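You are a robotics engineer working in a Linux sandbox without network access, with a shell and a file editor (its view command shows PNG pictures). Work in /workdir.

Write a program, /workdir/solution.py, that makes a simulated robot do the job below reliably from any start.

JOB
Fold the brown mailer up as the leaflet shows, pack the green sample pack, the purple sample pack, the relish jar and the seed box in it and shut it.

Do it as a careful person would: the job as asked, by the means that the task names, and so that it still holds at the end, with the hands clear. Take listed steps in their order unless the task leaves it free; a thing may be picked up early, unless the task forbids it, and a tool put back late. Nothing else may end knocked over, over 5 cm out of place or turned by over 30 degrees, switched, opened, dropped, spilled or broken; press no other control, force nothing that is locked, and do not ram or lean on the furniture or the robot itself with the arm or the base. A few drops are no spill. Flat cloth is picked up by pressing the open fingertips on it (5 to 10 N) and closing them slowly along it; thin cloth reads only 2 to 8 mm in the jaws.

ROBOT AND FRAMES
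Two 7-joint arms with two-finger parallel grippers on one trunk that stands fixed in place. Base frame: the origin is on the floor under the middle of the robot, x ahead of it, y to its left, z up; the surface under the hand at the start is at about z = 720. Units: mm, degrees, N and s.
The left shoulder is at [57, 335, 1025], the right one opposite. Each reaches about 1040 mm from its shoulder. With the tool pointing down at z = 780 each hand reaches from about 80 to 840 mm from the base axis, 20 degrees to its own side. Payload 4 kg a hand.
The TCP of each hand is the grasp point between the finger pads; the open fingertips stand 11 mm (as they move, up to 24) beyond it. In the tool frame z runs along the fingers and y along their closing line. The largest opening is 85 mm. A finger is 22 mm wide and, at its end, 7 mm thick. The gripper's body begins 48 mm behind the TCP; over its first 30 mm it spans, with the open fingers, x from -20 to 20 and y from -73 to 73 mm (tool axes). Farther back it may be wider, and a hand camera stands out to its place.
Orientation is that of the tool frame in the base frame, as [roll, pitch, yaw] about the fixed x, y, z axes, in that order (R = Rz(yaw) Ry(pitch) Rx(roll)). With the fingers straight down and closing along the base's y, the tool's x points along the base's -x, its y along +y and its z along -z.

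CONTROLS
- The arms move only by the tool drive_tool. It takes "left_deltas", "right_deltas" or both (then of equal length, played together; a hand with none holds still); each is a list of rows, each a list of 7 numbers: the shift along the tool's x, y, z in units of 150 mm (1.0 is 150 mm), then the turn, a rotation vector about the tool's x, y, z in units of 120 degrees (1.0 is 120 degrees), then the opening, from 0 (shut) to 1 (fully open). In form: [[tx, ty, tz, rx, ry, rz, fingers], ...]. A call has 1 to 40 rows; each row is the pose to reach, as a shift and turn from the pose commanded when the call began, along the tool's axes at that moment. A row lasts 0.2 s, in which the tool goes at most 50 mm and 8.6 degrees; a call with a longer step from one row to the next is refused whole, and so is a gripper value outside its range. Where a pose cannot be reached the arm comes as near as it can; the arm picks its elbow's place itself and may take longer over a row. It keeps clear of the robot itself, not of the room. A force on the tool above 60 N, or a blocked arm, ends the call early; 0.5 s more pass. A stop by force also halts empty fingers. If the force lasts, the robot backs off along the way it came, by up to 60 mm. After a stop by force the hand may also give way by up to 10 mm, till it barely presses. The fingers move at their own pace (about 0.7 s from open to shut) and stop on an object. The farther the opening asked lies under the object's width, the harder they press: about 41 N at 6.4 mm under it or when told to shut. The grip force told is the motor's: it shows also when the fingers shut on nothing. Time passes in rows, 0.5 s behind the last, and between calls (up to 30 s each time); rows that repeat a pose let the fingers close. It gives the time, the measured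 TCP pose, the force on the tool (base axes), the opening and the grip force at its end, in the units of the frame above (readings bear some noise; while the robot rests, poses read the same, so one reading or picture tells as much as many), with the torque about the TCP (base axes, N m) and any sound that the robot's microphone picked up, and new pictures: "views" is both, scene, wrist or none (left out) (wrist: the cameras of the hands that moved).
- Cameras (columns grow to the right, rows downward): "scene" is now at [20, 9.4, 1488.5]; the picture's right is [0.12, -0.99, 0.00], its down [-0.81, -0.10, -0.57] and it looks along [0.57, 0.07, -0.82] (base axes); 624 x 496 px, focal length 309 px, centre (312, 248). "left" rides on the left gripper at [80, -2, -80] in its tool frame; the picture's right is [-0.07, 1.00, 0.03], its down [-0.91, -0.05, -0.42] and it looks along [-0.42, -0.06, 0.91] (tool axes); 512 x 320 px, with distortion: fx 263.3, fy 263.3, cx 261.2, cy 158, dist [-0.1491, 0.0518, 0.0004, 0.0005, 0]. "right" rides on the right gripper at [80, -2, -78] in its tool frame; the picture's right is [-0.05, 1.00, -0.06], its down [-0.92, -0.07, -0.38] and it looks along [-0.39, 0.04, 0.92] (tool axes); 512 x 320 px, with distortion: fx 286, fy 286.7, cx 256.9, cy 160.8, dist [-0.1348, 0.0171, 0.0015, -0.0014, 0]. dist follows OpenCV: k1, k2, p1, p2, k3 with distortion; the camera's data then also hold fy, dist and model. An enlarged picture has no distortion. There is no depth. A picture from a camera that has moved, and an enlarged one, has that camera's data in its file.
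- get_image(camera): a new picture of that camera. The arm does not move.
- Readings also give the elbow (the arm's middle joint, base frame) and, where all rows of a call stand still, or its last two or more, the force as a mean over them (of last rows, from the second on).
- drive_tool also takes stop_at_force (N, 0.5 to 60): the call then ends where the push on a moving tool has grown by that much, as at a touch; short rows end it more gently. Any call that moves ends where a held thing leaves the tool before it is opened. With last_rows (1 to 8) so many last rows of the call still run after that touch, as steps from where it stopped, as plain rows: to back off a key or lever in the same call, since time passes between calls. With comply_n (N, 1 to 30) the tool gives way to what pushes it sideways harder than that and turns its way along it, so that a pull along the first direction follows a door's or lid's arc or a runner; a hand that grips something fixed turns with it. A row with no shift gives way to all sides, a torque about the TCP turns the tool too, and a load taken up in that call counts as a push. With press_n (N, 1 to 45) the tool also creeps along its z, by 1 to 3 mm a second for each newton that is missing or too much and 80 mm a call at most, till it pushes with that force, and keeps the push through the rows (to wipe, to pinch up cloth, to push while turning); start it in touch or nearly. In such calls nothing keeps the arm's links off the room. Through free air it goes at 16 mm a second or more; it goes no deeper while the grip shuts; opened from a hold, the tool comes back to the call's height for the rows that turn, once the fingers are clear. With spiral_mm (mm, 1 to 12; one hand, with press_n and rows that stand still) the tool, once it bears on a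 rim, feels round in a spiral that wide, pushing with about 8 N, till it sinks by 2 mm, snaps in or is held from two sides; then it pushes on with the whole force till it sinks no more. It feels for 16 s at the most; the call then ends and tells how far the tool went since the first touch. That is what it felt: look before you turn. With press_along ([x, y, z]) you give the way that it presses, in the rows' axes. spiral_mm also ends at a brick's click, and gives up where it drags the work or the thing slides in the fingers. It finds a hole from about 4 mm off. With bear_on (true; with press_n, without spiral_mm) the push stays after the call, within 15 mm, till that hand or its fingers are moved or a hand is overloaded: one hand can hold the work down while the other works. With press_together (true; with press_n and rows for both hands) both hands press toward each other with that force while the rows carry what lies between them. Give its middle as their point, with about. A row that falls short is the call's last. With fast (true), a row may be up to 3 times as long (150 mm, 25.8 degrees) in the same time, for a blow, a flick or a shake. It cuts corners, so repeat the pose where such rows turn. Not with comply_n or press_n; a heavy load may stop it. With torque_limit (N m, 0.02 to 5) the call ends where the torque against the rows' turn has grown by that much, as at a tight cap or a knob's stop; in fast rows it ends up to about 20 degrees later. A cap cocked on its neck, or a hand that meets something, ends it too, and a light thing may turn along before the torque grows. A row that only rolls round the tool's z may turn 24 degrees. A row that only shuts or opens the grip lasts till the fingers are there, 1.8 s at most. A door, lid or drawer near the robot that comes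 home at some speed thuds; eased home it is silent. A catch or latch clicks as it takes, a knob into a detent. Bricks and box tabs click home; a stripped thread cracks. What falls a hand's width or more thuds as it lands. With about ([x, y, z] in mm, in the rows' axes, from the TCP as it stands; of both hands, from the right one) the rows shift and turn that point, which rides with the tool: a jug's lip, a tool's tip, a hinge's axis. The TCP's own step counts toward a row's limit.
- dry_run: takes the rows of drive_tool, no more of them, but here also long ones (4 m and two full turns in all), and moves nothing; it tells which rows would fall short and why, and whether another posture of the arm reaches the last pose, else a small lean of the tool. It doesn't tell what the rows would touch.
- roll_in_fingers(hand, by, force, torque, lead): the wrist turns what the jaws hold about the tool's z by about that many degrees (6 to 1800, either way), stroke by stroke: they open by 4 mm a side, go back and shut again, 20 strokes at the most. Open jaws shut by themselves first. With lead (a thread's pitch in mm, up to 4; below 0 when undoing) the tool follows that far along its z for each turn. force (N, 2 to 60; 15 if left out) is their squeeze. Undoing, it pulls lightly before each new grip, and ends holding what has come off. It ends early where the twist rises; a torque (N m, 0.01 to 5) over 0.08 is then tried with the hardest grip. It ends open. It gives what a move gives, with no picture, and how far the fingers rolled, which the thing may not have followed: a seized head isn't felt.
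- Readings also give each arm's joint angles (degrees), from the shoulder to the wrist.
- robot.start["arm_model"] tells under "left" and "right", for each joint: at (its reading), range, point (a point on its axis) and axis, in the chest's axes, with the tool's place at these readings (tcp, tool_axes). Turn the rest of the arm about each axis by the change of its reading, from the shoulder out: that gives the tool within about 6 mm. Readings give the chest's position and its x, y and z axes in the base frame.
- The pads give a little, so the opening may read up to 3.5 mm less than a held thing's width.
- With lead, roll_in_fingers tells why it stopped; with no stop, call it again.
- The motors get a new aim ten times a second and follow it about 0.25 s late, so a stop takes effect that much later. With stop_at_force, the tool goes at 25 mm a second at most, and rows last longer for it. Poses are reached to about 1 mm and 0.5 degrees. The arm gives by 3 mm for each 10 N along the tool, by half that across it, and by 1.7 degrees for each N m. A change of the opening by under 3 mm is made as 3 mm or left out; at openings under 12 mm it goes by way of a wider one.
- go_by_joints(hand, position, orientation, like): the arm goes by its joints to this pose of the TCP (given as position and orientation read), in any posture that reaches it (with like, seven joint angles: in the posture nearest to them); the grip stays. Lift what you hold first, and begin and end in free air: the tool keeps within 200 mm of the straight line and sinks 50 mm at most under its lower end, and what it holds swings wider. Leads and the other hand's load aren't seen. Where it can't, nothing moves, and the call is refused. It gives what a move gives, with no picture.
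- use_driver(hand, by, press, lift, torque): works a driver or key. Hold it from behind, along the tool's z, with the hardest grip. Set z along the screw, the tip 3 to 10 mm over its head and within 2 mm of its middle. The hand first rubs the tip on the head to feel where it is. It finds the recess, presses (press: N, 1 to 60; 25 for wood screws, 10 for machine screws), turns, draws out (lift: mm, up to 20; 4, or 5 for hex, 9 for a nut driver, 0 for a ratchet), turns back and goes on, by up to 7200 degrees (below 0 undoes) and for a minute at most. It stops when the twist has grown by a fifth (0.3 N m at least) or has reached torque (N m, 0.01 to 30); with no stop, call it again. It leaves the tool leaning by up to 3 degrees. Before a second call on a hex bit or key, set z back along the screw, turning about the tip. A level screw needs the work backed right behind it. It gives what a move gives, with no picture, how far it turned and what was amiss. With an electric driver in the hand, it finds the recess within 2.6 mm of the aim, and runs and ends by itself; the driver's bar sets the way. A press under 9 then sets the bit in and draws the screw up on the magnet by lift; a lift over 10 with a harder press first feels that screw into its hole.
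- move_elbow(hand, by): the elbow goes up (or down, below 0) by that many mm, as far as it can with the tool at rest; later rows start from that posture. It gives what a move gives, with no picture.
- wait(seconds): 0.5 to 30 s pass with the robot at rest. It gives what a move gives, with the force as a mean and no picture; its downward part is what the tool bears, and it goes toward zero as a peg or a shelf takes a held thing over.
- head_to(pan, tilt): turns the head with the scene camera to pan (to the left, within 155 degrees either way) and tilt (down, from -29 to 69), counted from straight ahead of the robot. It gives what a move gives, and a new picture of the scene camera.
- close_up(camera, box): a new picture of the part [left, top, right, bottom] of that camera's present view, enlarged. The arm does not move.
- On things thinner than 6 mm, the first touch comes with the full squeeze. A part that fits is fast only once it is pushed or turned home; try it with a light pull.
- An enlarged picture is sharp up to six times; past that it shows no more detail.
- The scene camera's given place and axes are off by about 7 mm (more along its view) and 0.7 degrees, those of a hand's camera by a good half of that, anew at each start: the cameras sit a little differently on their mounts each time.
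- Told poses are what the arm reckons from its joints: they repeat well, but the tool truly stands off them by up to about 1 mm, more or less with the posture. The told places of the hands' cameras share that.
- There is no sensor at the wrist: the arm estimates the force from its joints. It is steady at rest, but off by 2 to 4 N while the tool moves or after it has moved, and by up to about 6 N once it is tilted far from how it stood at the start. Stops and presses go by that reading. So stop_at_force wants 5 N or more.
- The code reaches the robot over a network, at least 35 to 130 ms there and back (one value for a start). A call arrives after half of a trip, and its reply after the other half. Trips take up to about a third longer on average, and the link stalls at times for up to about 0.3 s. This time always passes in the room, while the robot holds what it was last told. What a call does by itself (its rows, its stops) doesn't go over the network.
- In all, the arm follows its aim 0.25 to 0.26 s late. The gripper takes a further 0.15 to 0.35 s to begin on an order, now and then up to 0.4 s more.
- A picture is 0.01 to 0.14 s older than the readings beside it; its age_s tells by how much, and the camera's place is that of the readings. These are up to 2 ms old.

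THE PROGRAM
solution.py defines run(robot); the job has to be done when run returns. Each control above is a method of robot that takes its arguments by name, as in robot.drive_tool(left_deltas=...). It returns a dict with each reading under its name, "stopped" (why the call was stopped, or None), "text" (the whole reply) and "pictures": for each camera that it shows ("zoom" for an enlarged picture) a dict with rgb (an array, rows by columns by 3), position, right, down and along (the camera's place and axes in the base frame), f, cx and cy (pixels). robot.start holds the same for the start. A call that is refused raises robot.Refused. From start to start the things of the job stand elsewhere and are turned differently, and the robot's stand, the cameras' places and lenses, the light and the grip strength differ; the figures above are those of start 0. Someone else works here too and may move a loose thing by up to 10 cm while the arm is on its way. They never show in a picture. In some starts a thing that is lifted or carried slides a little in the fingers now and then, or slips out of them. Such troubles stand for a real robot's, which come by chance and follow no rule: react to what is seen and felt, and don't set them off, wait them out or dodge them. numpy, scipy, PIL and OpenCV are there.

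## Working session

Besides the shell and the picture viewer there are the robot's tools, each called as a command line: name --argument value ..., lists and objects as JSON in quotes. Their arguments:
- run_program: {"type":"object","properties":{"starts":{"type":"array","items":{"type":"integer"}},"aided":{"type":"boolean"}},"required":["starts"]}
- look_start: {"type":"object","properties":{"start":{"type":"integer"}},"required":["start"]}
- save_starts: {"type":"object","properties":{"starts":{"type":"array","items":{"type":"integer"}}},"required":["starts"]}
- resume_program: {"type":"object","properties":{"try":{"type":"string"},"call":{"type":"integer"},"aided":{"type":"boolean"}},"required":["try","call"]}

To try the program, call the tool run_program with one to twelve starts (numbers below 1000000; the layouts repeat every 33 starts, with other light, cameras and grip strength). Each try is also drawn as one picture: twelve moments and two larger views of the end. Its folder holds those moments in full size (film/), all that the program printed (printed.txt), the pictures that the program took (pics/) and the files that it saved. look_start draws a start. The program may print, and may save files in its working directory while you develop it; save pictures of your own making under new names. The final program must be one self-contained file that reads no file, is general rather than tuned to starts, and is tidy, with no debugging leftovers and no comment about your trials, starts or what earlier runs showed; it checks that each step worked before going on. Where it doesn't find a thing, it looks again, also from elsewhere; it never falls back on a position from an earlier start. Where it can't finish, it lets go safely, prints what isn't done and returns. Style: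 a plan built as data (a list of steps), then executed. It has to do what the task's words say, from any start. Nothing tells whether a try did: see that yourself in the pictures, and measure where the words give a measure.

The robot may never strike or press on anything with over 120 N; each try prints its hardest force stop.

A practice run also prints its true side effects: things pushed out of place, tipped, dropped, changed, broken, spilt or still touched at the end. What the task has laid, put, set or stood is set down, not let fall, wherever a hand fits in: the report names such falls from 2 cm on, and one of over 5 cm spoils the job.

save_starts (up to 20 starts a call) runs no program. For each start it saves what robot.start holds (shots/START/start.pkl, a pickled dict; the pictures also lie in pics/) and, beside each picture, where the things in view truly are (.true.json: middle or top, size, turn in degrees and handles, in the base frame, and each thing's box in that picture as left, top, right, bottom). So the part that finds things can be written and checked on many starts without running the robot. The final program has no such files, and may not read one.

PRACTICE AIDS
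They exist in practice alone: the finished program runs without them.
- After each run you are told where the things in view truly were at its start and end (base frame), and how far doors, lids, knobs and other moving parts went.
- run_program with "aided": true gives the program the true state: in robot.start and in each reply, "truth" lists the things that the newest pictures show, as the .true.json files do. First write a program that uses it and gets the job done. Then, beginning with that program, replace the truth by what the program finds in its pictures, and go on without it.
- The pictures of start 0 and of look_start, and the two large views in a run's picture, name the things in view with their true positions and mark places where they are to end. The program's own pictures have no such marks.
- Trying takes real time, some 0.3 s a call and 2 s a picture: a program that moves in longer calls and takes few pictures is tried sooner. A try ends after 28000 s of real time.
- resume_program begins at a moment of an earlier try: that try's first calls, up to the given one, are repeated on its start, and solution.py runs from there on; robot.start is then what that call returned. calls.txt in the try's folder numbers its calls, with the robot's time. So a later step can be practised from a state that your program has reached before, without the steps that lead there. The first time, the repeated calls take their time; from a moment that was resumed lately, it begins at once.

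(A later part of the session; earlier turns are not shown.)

View /tmp/m.png

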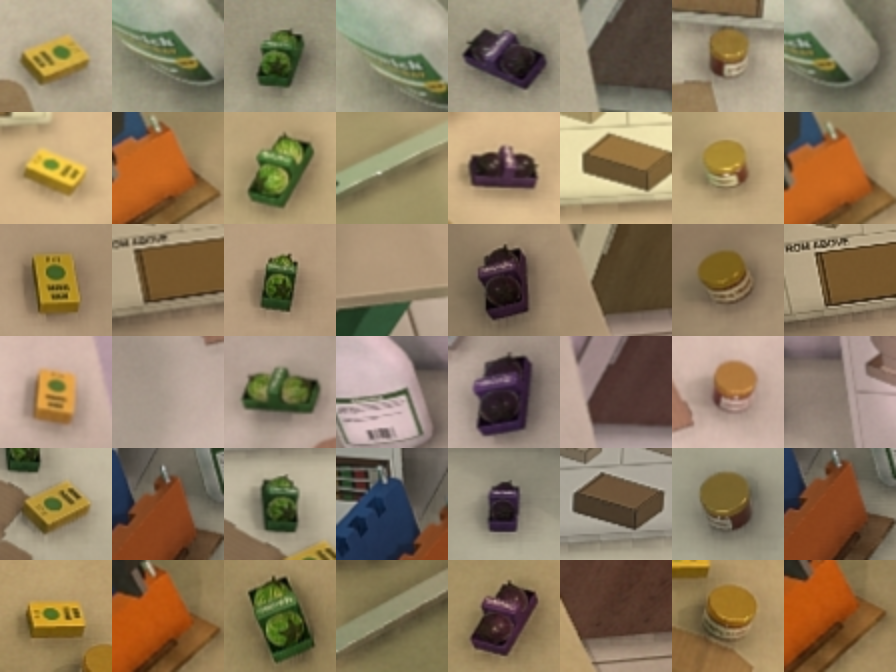

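```bash
cd /workdir && for s in 35 68 134; do echo == $s; grep -E "ear:|seated|raised|ironed|roll:|SOUND|side:|STOP|front:|back:|carried" runs/034_start$s/log.txt | sed 's/err\[[^]]*\] //; s/tip//; s/  */ /g' | awk '/\| *$/ {next} {print}' | cut -c1-130 | head -48; done
```

```text
== 35
STOP 13.5 stopped in row 8 (right hand): the force on the tool changed by as much as was asked; the commanded pose now lies on the
[54] front: LfE=-32 RfE=-32 fW=91 
[66] carried: M425,-20,722 y-90 t0 fW=90 
[122] back: LbE=-22 RbE=-22 
[137] carried: M504,0,722 y-90 t0 bW=87 lid=-0 
[155] ear: RbE=82 
[164] ear: RfE=89 fW=90 
[187] ear: M504,0,722 y-90 t0 
[198] ear: 
[215] seated: M505,-2,722 y-91 t0 RlidWg=1 bW=90 fW=90 lid=1 
[233] raised: r [68.8 -7.6 90.6] F[ 1.4 -0.6 1.1] o0.0/34N | M506,-2,722 y-90 t0 RWt=8 RbE=89 RiW=52 RoW=87 fW=87 
[242] ironed: r [89.6 -7.3 62.5] F[ 9.7 -2.8 22. ] o0.0/32N | M507,-1,722 y-90 t0 RWt=77 RbE=120 RfE=121 RiW=21 RoW=92 fW=85 
[248] roll: r [78. -8.2 36.9] F[ 2.2 -0. 0.9] o42.8/1N | RWt=70 RbE=90 RfE=90 RiW=52 RoW=90 bW=84 fW=86 
[249] roll: r [81.1 -8.7 28.3] F[1.3 0.5 1.6] o37.5/0N | RWt=81 RbE=89 RfE=89 RiW=58 RoW=89 
[250] roll: r [87. -8.5 26.6] F[ 0.7 -0. -0.7] o25.1/3N | RWt=88 RbE=90 RfE=90 RiW=67 RoW=90 
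[252] roll: r [90.7 -7.8 27.7] F[ 1. -1.6 -3.7] o18.3/11N | M507,-1,723 y-90 t1 RWt=85 RbE=89 RfE=89 RiW=80 RoW=89 fW=87 
[253] roll: r [93.9 -8.6 30.4] F[ 0.6 -1.2 -4.3] o14.3/17N | M508,-2,724 y-90 t2 LoW=1 RWt=74 RfE=90 RiW=98 fW=88 
[254] roll: r [95.7 -8.4 30.4] F[ 2.5 -2.6 -3.5] o9.6/29N | RWt=73 RbE=90 RiW=107 RoW=90 
[255] roll: r [95.8 -7. 28.6] F[ 6.3 -4.1 16.5] o9.6/29N | M508,-2,722 y-90 t0 fW=86 
[256] roll: r [95.7 -7. 28.4] F[ 8.8 -7.7 29.2] o9.6/29N | RWt=74 RiW=106 
[257] SOUND heard: click, click
[257] roll: r [95.7 -6.6 26.9] F[ 10.3 -10.9 39.5] o9.6/30N | RWt=80 RiW=100 
[258] roll: r [95.8 -6.6 26.7] F[ 6.7 -5.6 22.3] o9.6/29N | RWt=81 bW=86 
[260] roll: r [95.9 -6.7 27.7] F[ 0.1 -1.8 -1.5] o30.4/0N | RWt=80 RiW=99 bW=88 fW=87 
[263] roll: r [93.6 -8. 62.4] F[ 0.4 -0.4 6.2] o0.0/32N | fW=86 
[264] roll: r [92.9 -8.3 62. ] F[ 0.9 -3.9 17.9] o0.0/32N | RWt=82 RiW=97 
[265] roll: r [92.4 -8.2 60.9] F[ 4.3 -7.5 33.6] o0.0/32N | RWt=94 RiW=86 
[266] roll: r [94.5 -8.7 69.1] F[ 0.6 -1.7 -1.7] o0.0/30N | RWt=93 fW=87 
[271] side: M504,-1,722 y-90 t0 fW=89 tuck=30 
[283] seated: M503,0,722 y-90 t0 LlidWg=1 lid=1 
[300] raised: l [-70.8 -8.3 91.6] F[-1.5 -0.6 2.3] o0.0/32N | LWt=12 LiW=64 LoW=74 
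[309] ironed: l [-84.7 -7.3 58.4] F[ 4.1 1.7 11. ] o0.0/34N | LWt=94 LfE=89 LiW=36 LlidWg=0 LoW=88 
[316] roll: l [-79.6 -7.5 37.9] F[-2.4 1.1 3.4] o45.3/2N | LWt=76 LfE=90 LiW=44 
[318] roll: l [-82.8 -7.5 30.4] F[-2.2 1.8 3.2] o36.9/2N | LWt=88 LiW=50 LoW=89 
[319] roll: l [-88.5 -8.7 27.7] F[-0.5 -0.3 3.4] o26.4/3N | LWt=94 LfE=89 LiW=59 
[320] roll: l [-91.3 -7.6 28. ] F[ 2. 0.6 -1.3] o20.1/8N | M505,0,722 y-90 t0 LfE=90 LiW=68 
[322] roll: l [-93.2 -8.1 30.6] F[ 4.5 0.6 -1.6] o17.7/24N | M505,1,724 y-90 t1 LWt=85 LiW=80 
[323] roll: l [-96.7 -7.8 30.9] F[-0.3 1.6 -1. ] o9.3/22N | M505,1,723 y-90 t1 LWt=70 LiW=110 LoW=90 
[324] roll: l [-96.8 -6.9 30. ] F[-3.6 -0.6 20.9] o9.3/41N | M505,1,722 y-90 t0 
[326] roll: l [-96.8 -6.9 29.4] F[-9.3 -8.5 47. ] o9.3/42N | LWt=72 LiW=108 
[327] roll: l [-96.8 -6.9 29.3] F[-5.7 -5. 27.8] o9.3/42N | LWt=73 LiW=107 
[329] roll: l [-96.6 -6.5 30.2] F[2. 1.4 2.4] o30.1/0N | M506,0,722 y-90 t0 LWt=75 LiW=104 
[332] roll: l [-94.7 -7.6 72.2] F[2.3 0.7 1.9] o0.0/32N | M506,1,722 y-90 t0 
[332] SOUND heard: click, click
[332] roll: l [-94.2 -8.3 62.4] F[ 0.6 -0.4 6.4] o0.0/32N | LWt=81 LiW=98 
[333] roll: l [-93.8 -8.3 61.9] F[-0.7 -2. 19.3] o0.0/32N | LWt=84 LiW=95 
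[334] roll: l [-93.6 -8.3 60.8] F[-4.4 -5.4 35.6] o0.0/32N | LWt=95 LiW=86 
[336] roll: l [-95. -7.9 69.8] F[ 0.6 -0.1 1.5] o0.0/32N | LWt=94 
== 68
STOP 14.1 stopped in row 9 (right hand): the force on the tool changed by as much as was asked; the commanded pose now lies on the
[61] front: LfE=-37 RfE=-37 fW=93 
[73] carried: M425,-20,722 y-90 t0 fW=90 
[131] back: LbE=-25 RbE=-25 
[146] carried: M505,0,722 y-90 t0 bW=87 fW=90 lid=-0 
[165] ear: RbE=75 
[175] ear: M507,1,722 y-89 t0 RfE=90 
[197] ear: 
[207] ear: 
[224] seated: M505,-1,722 y-90 t0 RlidWg=1 bW=91 fW=90 lid=1 
[242] raised: r [70.3 -8.2 90.8] F[ 0.8 -3. 0.7] o0.0/22N | M505,-2,722 y-90 t0 RWt=8 RbE=89 RiW=48 RoW=89 fW=87 
[250] ironed: r [88.8 -7.4 62.8] F[ 5.7 -5.5 24.8] o0.0/18N | RWt=69 RbE=109 RfE=148 RiW=21 RoW=94 bW=78 fW=85 
[257] roll: r [78.4 -8.2 37.3] F[ 0.4 -0.5 1.5] o44.3/0N | M506,-2,722 y-90 t0 RWt=61 RbE=94 RfE=90 RiW=60 RoW=90 fW=87 
STOP 258.6 stopped in row 3 (right hand): the held thing left the tool; the commanded pose is now the measured one
[259] roll: r [81.7 -7.9 29.3] F[ 1.1 -1.1 2.7] o37.5/1N | RWt=59 RbE=93 RiW=80 
[261] roll: r [88.1 -7.9 28.7] F[ 0.6 -3.5 3.7] o26.7/5N | RWt=56 RbE=89 RiW=97 RoW=89 
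[262] roll: r [90.7 -8. 28.7] F[-2.8 -1. -0.8] o20.5/10N | RWt=52 RiW=108 bW=79 
[263] roll: r [93. -8.4 29.7] F[-4.6 -2. -5.8] o16.7/17N | M506,-2,723 y-90 t1 RiW=114 RoW=90 fW=88 
[265] roll: r [95.6 -7.2 29.9] F[ 1.9 -1. -5.7] o10.0/26N | RWt=54 RbE=90 RiW=123 bW=80 
[266] roll: r [95.6 -6.5 28.7] F[ 6.3 -3.5 16.2] o9.7/24N | M507,-2,722 y-90 t0 RWt=56 
[267] roll: r [95.8 -6.5 28.5] F[ 8.8 -7.5 28.6] o9.2/23N | RWt=58 RiW=122 bW=81 
[268] roll: r [95.8 -6.4 28.3] F[ 11.3 -11.7 42.1] o9.2/23N | RWt=59 RiW=120 
[269] roll: r [95.8 -6.4 28.2] F[ 7.6 -8. 24.2] o9.2/24N | RWt=60 
[271] roll: r [95.3 -6. 29.5] F[-1.2 -1.7 2.3] o30.5/1N | RWt=54 RbE=89 RiW=106 RoW=89 fW=87 
[273] roll: r [96.7 -9.2 72.2] F[ 1.3 -4.8 2.6] o9.7/27N | RbE=76 RoW=42 
[274] roll: r [96.4 -9.2 62.8] F[ 3.6 -6.6 7.8] o8.9/26N | RWt=47 RiW=73 RoW=37 
[275] roll: r [95.5 -9.2 62.7] F[ 4.1 -8.4 20.9] o8.9/27N | RbE=78 RiW=74 
[276] roll: r [93.7 -9.3 62.2] F[ 4.1 -11.1 37.7] o8.9/26N | RbE=82 RoW=39 
[278] roll: r [95.4 -9. 69.6] F[-0.7 -5. 1.6] o8.1/27N | RWt=43 RbE=76 RiW=70 RoW=40 
[283] side: M505,6,725 y-90 t3 RWt=28 RbE=78 RiW=48 RoW=51 fW=92 
STOP 293.7 ['left hand out of reach, approached as far as the arm can: row 9 (row 9: joint 4, 7 at its end (1 is at the shoulder);
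STOP 295.6 ['left hand out of reach, approached as far as the arm can: row 3 (row 3: joint 4, 7 at its end (1 is at the shoulder);
STOP 296.5 ['left hand out of reach, approached as far as the arm can: row 1 (row 1: joint 4, 7 at its end (1 is at the shoulder);
[296] seated: ['left hand out of reach, approached as far as the arm can: row 1 (row 1: joint 4, 7 at its end (1 is at the shoulde
[314] raised: l [-70.3 -7.9 91.7] F[-1.6 0.1 -0.6] o0.0/22N | M531,-146,722 y-129 t0 LWt=12 LiW=64 LoW=76 
STOP 316.4 ['left hand out of reach, approached as far as the arm can: row 6 (row 6: joint 7 at its end (1 is at the shoulder); sh
[325] ironed: l [-90.5 -7.2 57. ] F[-3.2 -0.7 9.1] o0.0/22N | LWt=99 LbE=-31 LfE=-55 LiW=39 LoW=83 RiW=56 
STOP 327.4 ['left hand out of reach, approached as far as the arm can: row 6 (row 6: joint 7 at its end (1 is at the shoulder); sh
[332] roll: l [-82. -6.5 40.9] F[-4.3 0.7 7.1] o45.6/3N | M531,-147,723 y-130 t1 LWt=75 LbE=-32 LfE=-68 LiW=43 LoW=88 fW=91 
[333] roll: l [-85.6 -6.9 33.1] F[-5.5 -0.5 8.2] o38.1/3N | LWt=86 LfE=-69 LiW=50 
[334] roll: l [-91.3 -7.2 30.7] F[-5.2 0.3 6. ] o24.3/6N | LWt=94 LfE=-72 LiW=60 LoW=90 
[336] roll: l [-93.5 -7.4 30.7] F[-2.8 0. 2.8] o20.5/9N | M531,-147,724 y-130 t2 LWt=96 LiW=64 
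[337] roll: l [-94.3 -8.1 30.6] F[ 0.7 1.2 -1.5] o19.2/24N | M531,-147,724 y-129 t2 LWt=94 LfE=-71 LiW=68 LoW=89 
[338] roll: l [-94.4 -7.6 31. ] F[ 0.8 0.4 -1.6] o18.9/24N | M531,-147,724 y-130 t2 LfE=-70 LiW=69 LoW=88 
[339] roll: l [-94.8 -7.2 30.6] F[ 0.5 -3.3 13.9] o18.9/23N | M531,-147,723 y-130 t1 
[340] roll: l [-94.8 -7. 30.4] F[ 0.2 -6.6 23.5] o18.9/24N | M531,-148,723 y-130 t1 LfE=-69 
[341] roll: l [-94.9 -6.7 30.3] F[-0.8 -8.5 33.1] o18.9/23N | LbE=-31 
[344] roll: l [-95.5 -6.9 31.9] F[1.3 2. 1.1] o30.5/1N | M531,-147,723 y-130 t1 LWt=92 LfE=-55 LiW=59 LoW=82 
== 134
STOP 14.0 stopped in row 10 (right hand): the force on the tool changed by as much as was asked; the commanded pose now lies on th
[54] front: M503,0,722 y-91 t0 LfE=-37 RfE=-37 fW=93 
[66] carried: M425,-21,722 y-90 t0 fW=90 
[124] back: M423,-20,722 y-91 t0 LbE=-22 RbE=-22 
[139] carried: M505,-1,722 y-90 t0 bW=88 
[156] ear: RbE=83 bW=76 
[166] ear: 
[188] ear: 
[198] ear: 
[214] seated: M502,-2,722 y-90 t0 RlidWg=1 bW=90 fW=90 lid=1 
[231] raised: r [70.6 -8.2 90.7] F[0.6 1. 2.3] o0.0/15N | RWt=10 RbE=89 RfE=-49 RiW=56 RoW=83 fW=87 
[240] ironed: r [90.1 -7.6 62.9] F[ 8.8 -2.3 23.6] o0.0/15N | M504,-2,722 y-90 t0 RWt=76 RbE=148 RfE=-82 RiW=18 RoW=94 fW=86 
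STOP 246.5 stopped in row 5 (right hand): the held thing left the tool; the commanded pose is now the measured one
[247] roll: r [80.4 -7.3 36.7] F[ 2.3 -0.8 4.2] o44.8/1N | RWt=73 RbE=89 RfE=-59 RiW=51 RoW=86 bW=84 fW=87 
[248] roll: r [83.9 -7.3 28.6] F[ 2. -1.3 5.1] o35.3/2N | RWt=80 RfE=-63 RiW=62 RoW=88 
[250] roll: r [88.4 -7.1 28. ] F[1. 0.9 3.3] o26.9/3N | RWt=84 RfE=-65 RiW=69 
[251] roll: r [92.3 -8.3 28. ] F[-1.4 0.1 1.7] o17.9/3N | RfE=-66 RiW=81 RoW=89 
[253] roll: r [94.3 -7.4 30.6] F[-2.3 1.4 1.2] o15.7/14N | M505,-3,723 y-90 t1 RWt=78 RfE=-68 RiW=91 fW=88 
[254] roll: r [96.3 -7.5 31.2] F[1.8 1.6 1.7] o10.1/24N | RWt=69 RbE=90 RfE=-70 RiW=109 RoW=90 
[255] roll: r [96.6 -6.7 30. ] F[ 6. -1.4 22.3] o9.2/25N | M505,-3,722 y-90 t0 RWt=70 RfE=-71 RiW=110 fW=87 
[256] roll: r [96.5 -6.6 29.3] F[ 8.6 -5.4 34.4] o9.5/25N | RWt=76 RfE=-72 RiW=104 fW=86 
[257] SOUND heard: click, click
[257] roll: r [96.4 -6. 26.5] F[ 9.4 -7.7 41.5] o9.5/24N | RWt=81 RiW=100 
[258] roll: r [96.5 -6.1 26.4] F[ 5.9 -4.1 23.3] o9.5/25N | RiW=99 bW=85 
[259] roll: r [96.7 -5.6 27.3] F[0. 0.5 0.7] o30.5/0N | RWt=80 RfE=-66 bW=87 fW=87 
[262] roll: r [95.8 -8. 62.6] F[ 0.5 -1.1 9.5] o0.0/15N | RfE=-67 
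[263] roll: r [95.4 -7.8 61.9] F[ 1.5 -3.1 20.9] o0.0/15N | RWt=84 RfE=-68 RiW=95 
[264] roll: r [95. -7.9 61.1] F[ 4.6 -7.8 36.2] o0.0/15N | RWt=94 RiW=86 
[266] roll: r [95.6 -8. 69.2] F[-0.7 0.1 0.5] o0.0/20N | RWt=93 RfE=-65 
[271] side: M503,-1,722 y-90 t0 RfE=-68 fW=90 tuck=30 
[283] seated: M503,-1,723 y-90 t1 LlidWg=1 RfE=-71 lid=1 
[302] raised: l [-70.1 -8.1 91.5] F[-2.5 1.1 1.5] o0.0/21N | LWt=13 LiW=68 LoW=72 RfE=-69 
[310] ironed: l [-88.8 -7.9 51.9] F[-0.5 0.6 1.1] o0.0/20N | M505,-1,722 y-90 t0 LWt=90 LfE=-38 LiW=44 LoW=56 
STOP 316.6 stopped in row 11 (left hand): the held thing left the tool; the commanded pose is now the measured one
STOP 320.1 stopped in row 5 (left hand): the held thing left the tool; the commanded pose is now the measured one
[321] roll: l [-79.7 -7.1 37.7] F[-5. 1.2 0.4] o44.8/2N | M505,-3,722 y-90 t0 LWt=82 LfE=-56 LiW=43 LoW=83 
[322] roll: l [-81.9 -7.1 30.4] F[-5.6 2.9 5.5] o37.5/3N | LWt=91 LfE=-62 LiW=48 LoW=86 
[323] roll: l [-88.4 -7.7 28.7] F[-3.4 1.3 4. ] o26.0/3N | LWt=99 LfE=-65 LiW=55 LoW=87 
[325] roll: l [-90.8 -7.7 28.6] F[-1.8 1.7 0.2] o19.9/10N | M505,-2,722 y-90 t0 LWt=98 LfE=-66 LiW=64 LoW=88 
[326] roll: l [-93. -7.7 30.8] F[-0.7 1.3 -4.4] o18.8/22N | M505,0,723 y-90 t1 LWt=93 LiW=71 
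[327] roll: l [-93.4 -7.6 30.9] F[ 0.4 1. -4.1] o18.5/21N | LWt=92 LiW=72 
[328] roll: l [-93.8 -6.8 29. ] F[-4.6 -2.8 18.4] o18.5/22N | M505,0,722 y-90 t0 LWt=91 LfE=-67 LiW=74 
[329] roll: l [-93.6 -6.8 29. ] F[-7.4 -5.4 32. ] o18.5/22N | LWt=90 LfE=-68 LiW=75 
[330] roll: l [-93.4 -6.7 28.6] F[-9.1 -8.7 43.6] o18.5/21N | LWt=89 LiW=76 
[330] roll: l [-93.4 -6.6 28.6] F[-6.3 -4.8 27.7] o18.5/22N | LWt=88 
[333] roll: l [-95. -7.3 29.6] F[-0.2 0.8 0.9] o30.5/0N | LWt=90 LbE=-53 LfE=-52 LiW=64 LoW=80 
[335] roll: l [-96.8 -9. 72.9] F[-4.1 -3.4 3.9] o14.0/25N | M505,0,722 y-90 t0 LWt=66 LiW=38 LoW=44 RfE=-69 fW=90 
[336] roll: l [-98.6 -9. 61.8] F[-5.6 -2. 4.8] o14.3/24N | LWt=84 LiW=35 LoW=35 
```

```bash
cd /workdir && python3 - <<'E'
import json,numpy as np,glob
def items(s):
    T={}
    for c in ('scene','left','right'):
        for t in json.load(open(f'shots/{s}/pics/000_{c}.true.json'))['things']:
            if t['name'] in('sample pack','seed box','relish jar','brown mailer'): T[(t['name'],tuple(t['centre']))]=t
    return sorted(T.values(),key=lambda t:(t['name'],t['centre'][1]))
for s in range(33):
    L=[]
    for t in items(s):
        if t['name']=='brown mailer': continue
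        v=np.array(t['centre'][:2])-[57,335*np.sign(t['centre'][1])]; d=np.linalg.norm(v)
        if d>780: L.append((t['name'][:3],t['centre'][:2],int(d),int((t['yaw']+90-np.degrees(np.arctan2(v[1],v[0]))+90)%180-90)))
    if L or len(items(s))<5: print(s,len(items(s))-1,L)
for s in (2,35,68,12,45,78,28,61,94,127,160): print(s,[(t['name'][:3],*map(int,t['centre'][:2]),int(t['yaw'])) for t in items(s)])
E
```

```text
1 4 [('see', [849.0, -246.0], 796, 35)]
3 4 [('rel', [848.0, -78.0], 831, 45)]
4 4 [('see', [859.0, -265.0], 805, 72)]
7 4 [('see', [865.0, -277.0], 810, 51)]
9 4 [('sam', [844.0, -130.0], 813, -25)]
11 4 [('sam', [843.0, -216.0], 794, -58)]
13 4 [('sam', [774.0, 27.0], 780, -37), ('see', [876.0, -198.0], 830, 59)]
17 4 [('sam', [810.0, -97.0], 789, 89)]
19 4 [('rel', [900.0, 223.0], 850, 64)]
20 4 [('sam', [985.0, 118.0], 953, 13)]
21 4 [('rel', [823.0, -134.0], 791, 65)]
23 4 [('sam', [913.0, 322.0], 856, 68), ('see', [888.0, -261.0], 834, 73)]
24 4 [('rel', [875.0, 67.0], 860, -46), ('see', [892.0, -77.0], 873, 57)]
25 4 [('sam', [853.0, 245.0], 801, -54)]
26 4 [('sam', [884.0, -80.0], 865, 76), ('sam', [871.0, 301.0], 814, -87)]
31 4 [('sam', [802.0, 19.0], 809, 14)]
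32 4 [('rel', [845.0, -177.0], 803, -53)]
2 [('bro', 462, -13, -110), ('rel', 702, 282, -94), ('sam', 705, -333, -49), ('sam', 737, 140, -112), ('see', 558, -293, 107)]
35 [('bro', 462, -13, -110), ('rel', 702, 282, -94), ('sam', 705, -334, -49), ('sam', 737, 140, -112), ('see', 558, -294, 107)]
68 [('bro', 462, -13, -110), ('rel', 702, 282, -94), ('sam', 705, -334, -49), ('sam', 737, 140, -112), ('see', 558, -294, 107)]
12 [('bro', 524, -89, -76), ('rel', 713, -218, 84), ('sam', 525, 320, 164), ('sam', 684, 357, -25), ('see', 388, -242, -168)]
45 [('bro', 524, -89, -76), ('rel', 713, -218, 84), ('sam', 525, 320, 164), ('sam', 684, 357, -25), ('see', 388, -242, -168)]
78 [('bro', 524, -89, -76), ('rel', 713, -218, 84), ('sam', 525, 320, 164), ('sam', 684, 357, -25), ('see', 388, -242, -168)]
28 [('bro', 509, -93, -79), ('rel', 536, 328, 13), ('sam', 585, -382, -132), ('sam', 687, 262, -104), ('see', 736, -242, -102)]
61 [('bro', 509, -93, -79), ('rel', 536, 328, 13), ('sam', 585, -382, -132), ('sam', 687, 262, -104), ('see', 736, -242, -102)]
94 [('bro', 509, -93, -79), ('rel', 536, 328, 13), ('sam', 585, -382, -132), ('sam', 687, 262, -104), ('see', 736, -242, -102)]
127 [('bro', 509, -93, -79), ('rel', 536, 328, 13), ('sam', 585, -382, -132), ('sam', 687, 262, -104), ('see', 736, -242, -102)]
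160 [('bro', 509, -93, -79), ('rel', 536, 328, 13), ('sam', 585, -382, -132), ('sam', 687, 262, -104), ('see', 736, -242, -102)]
```

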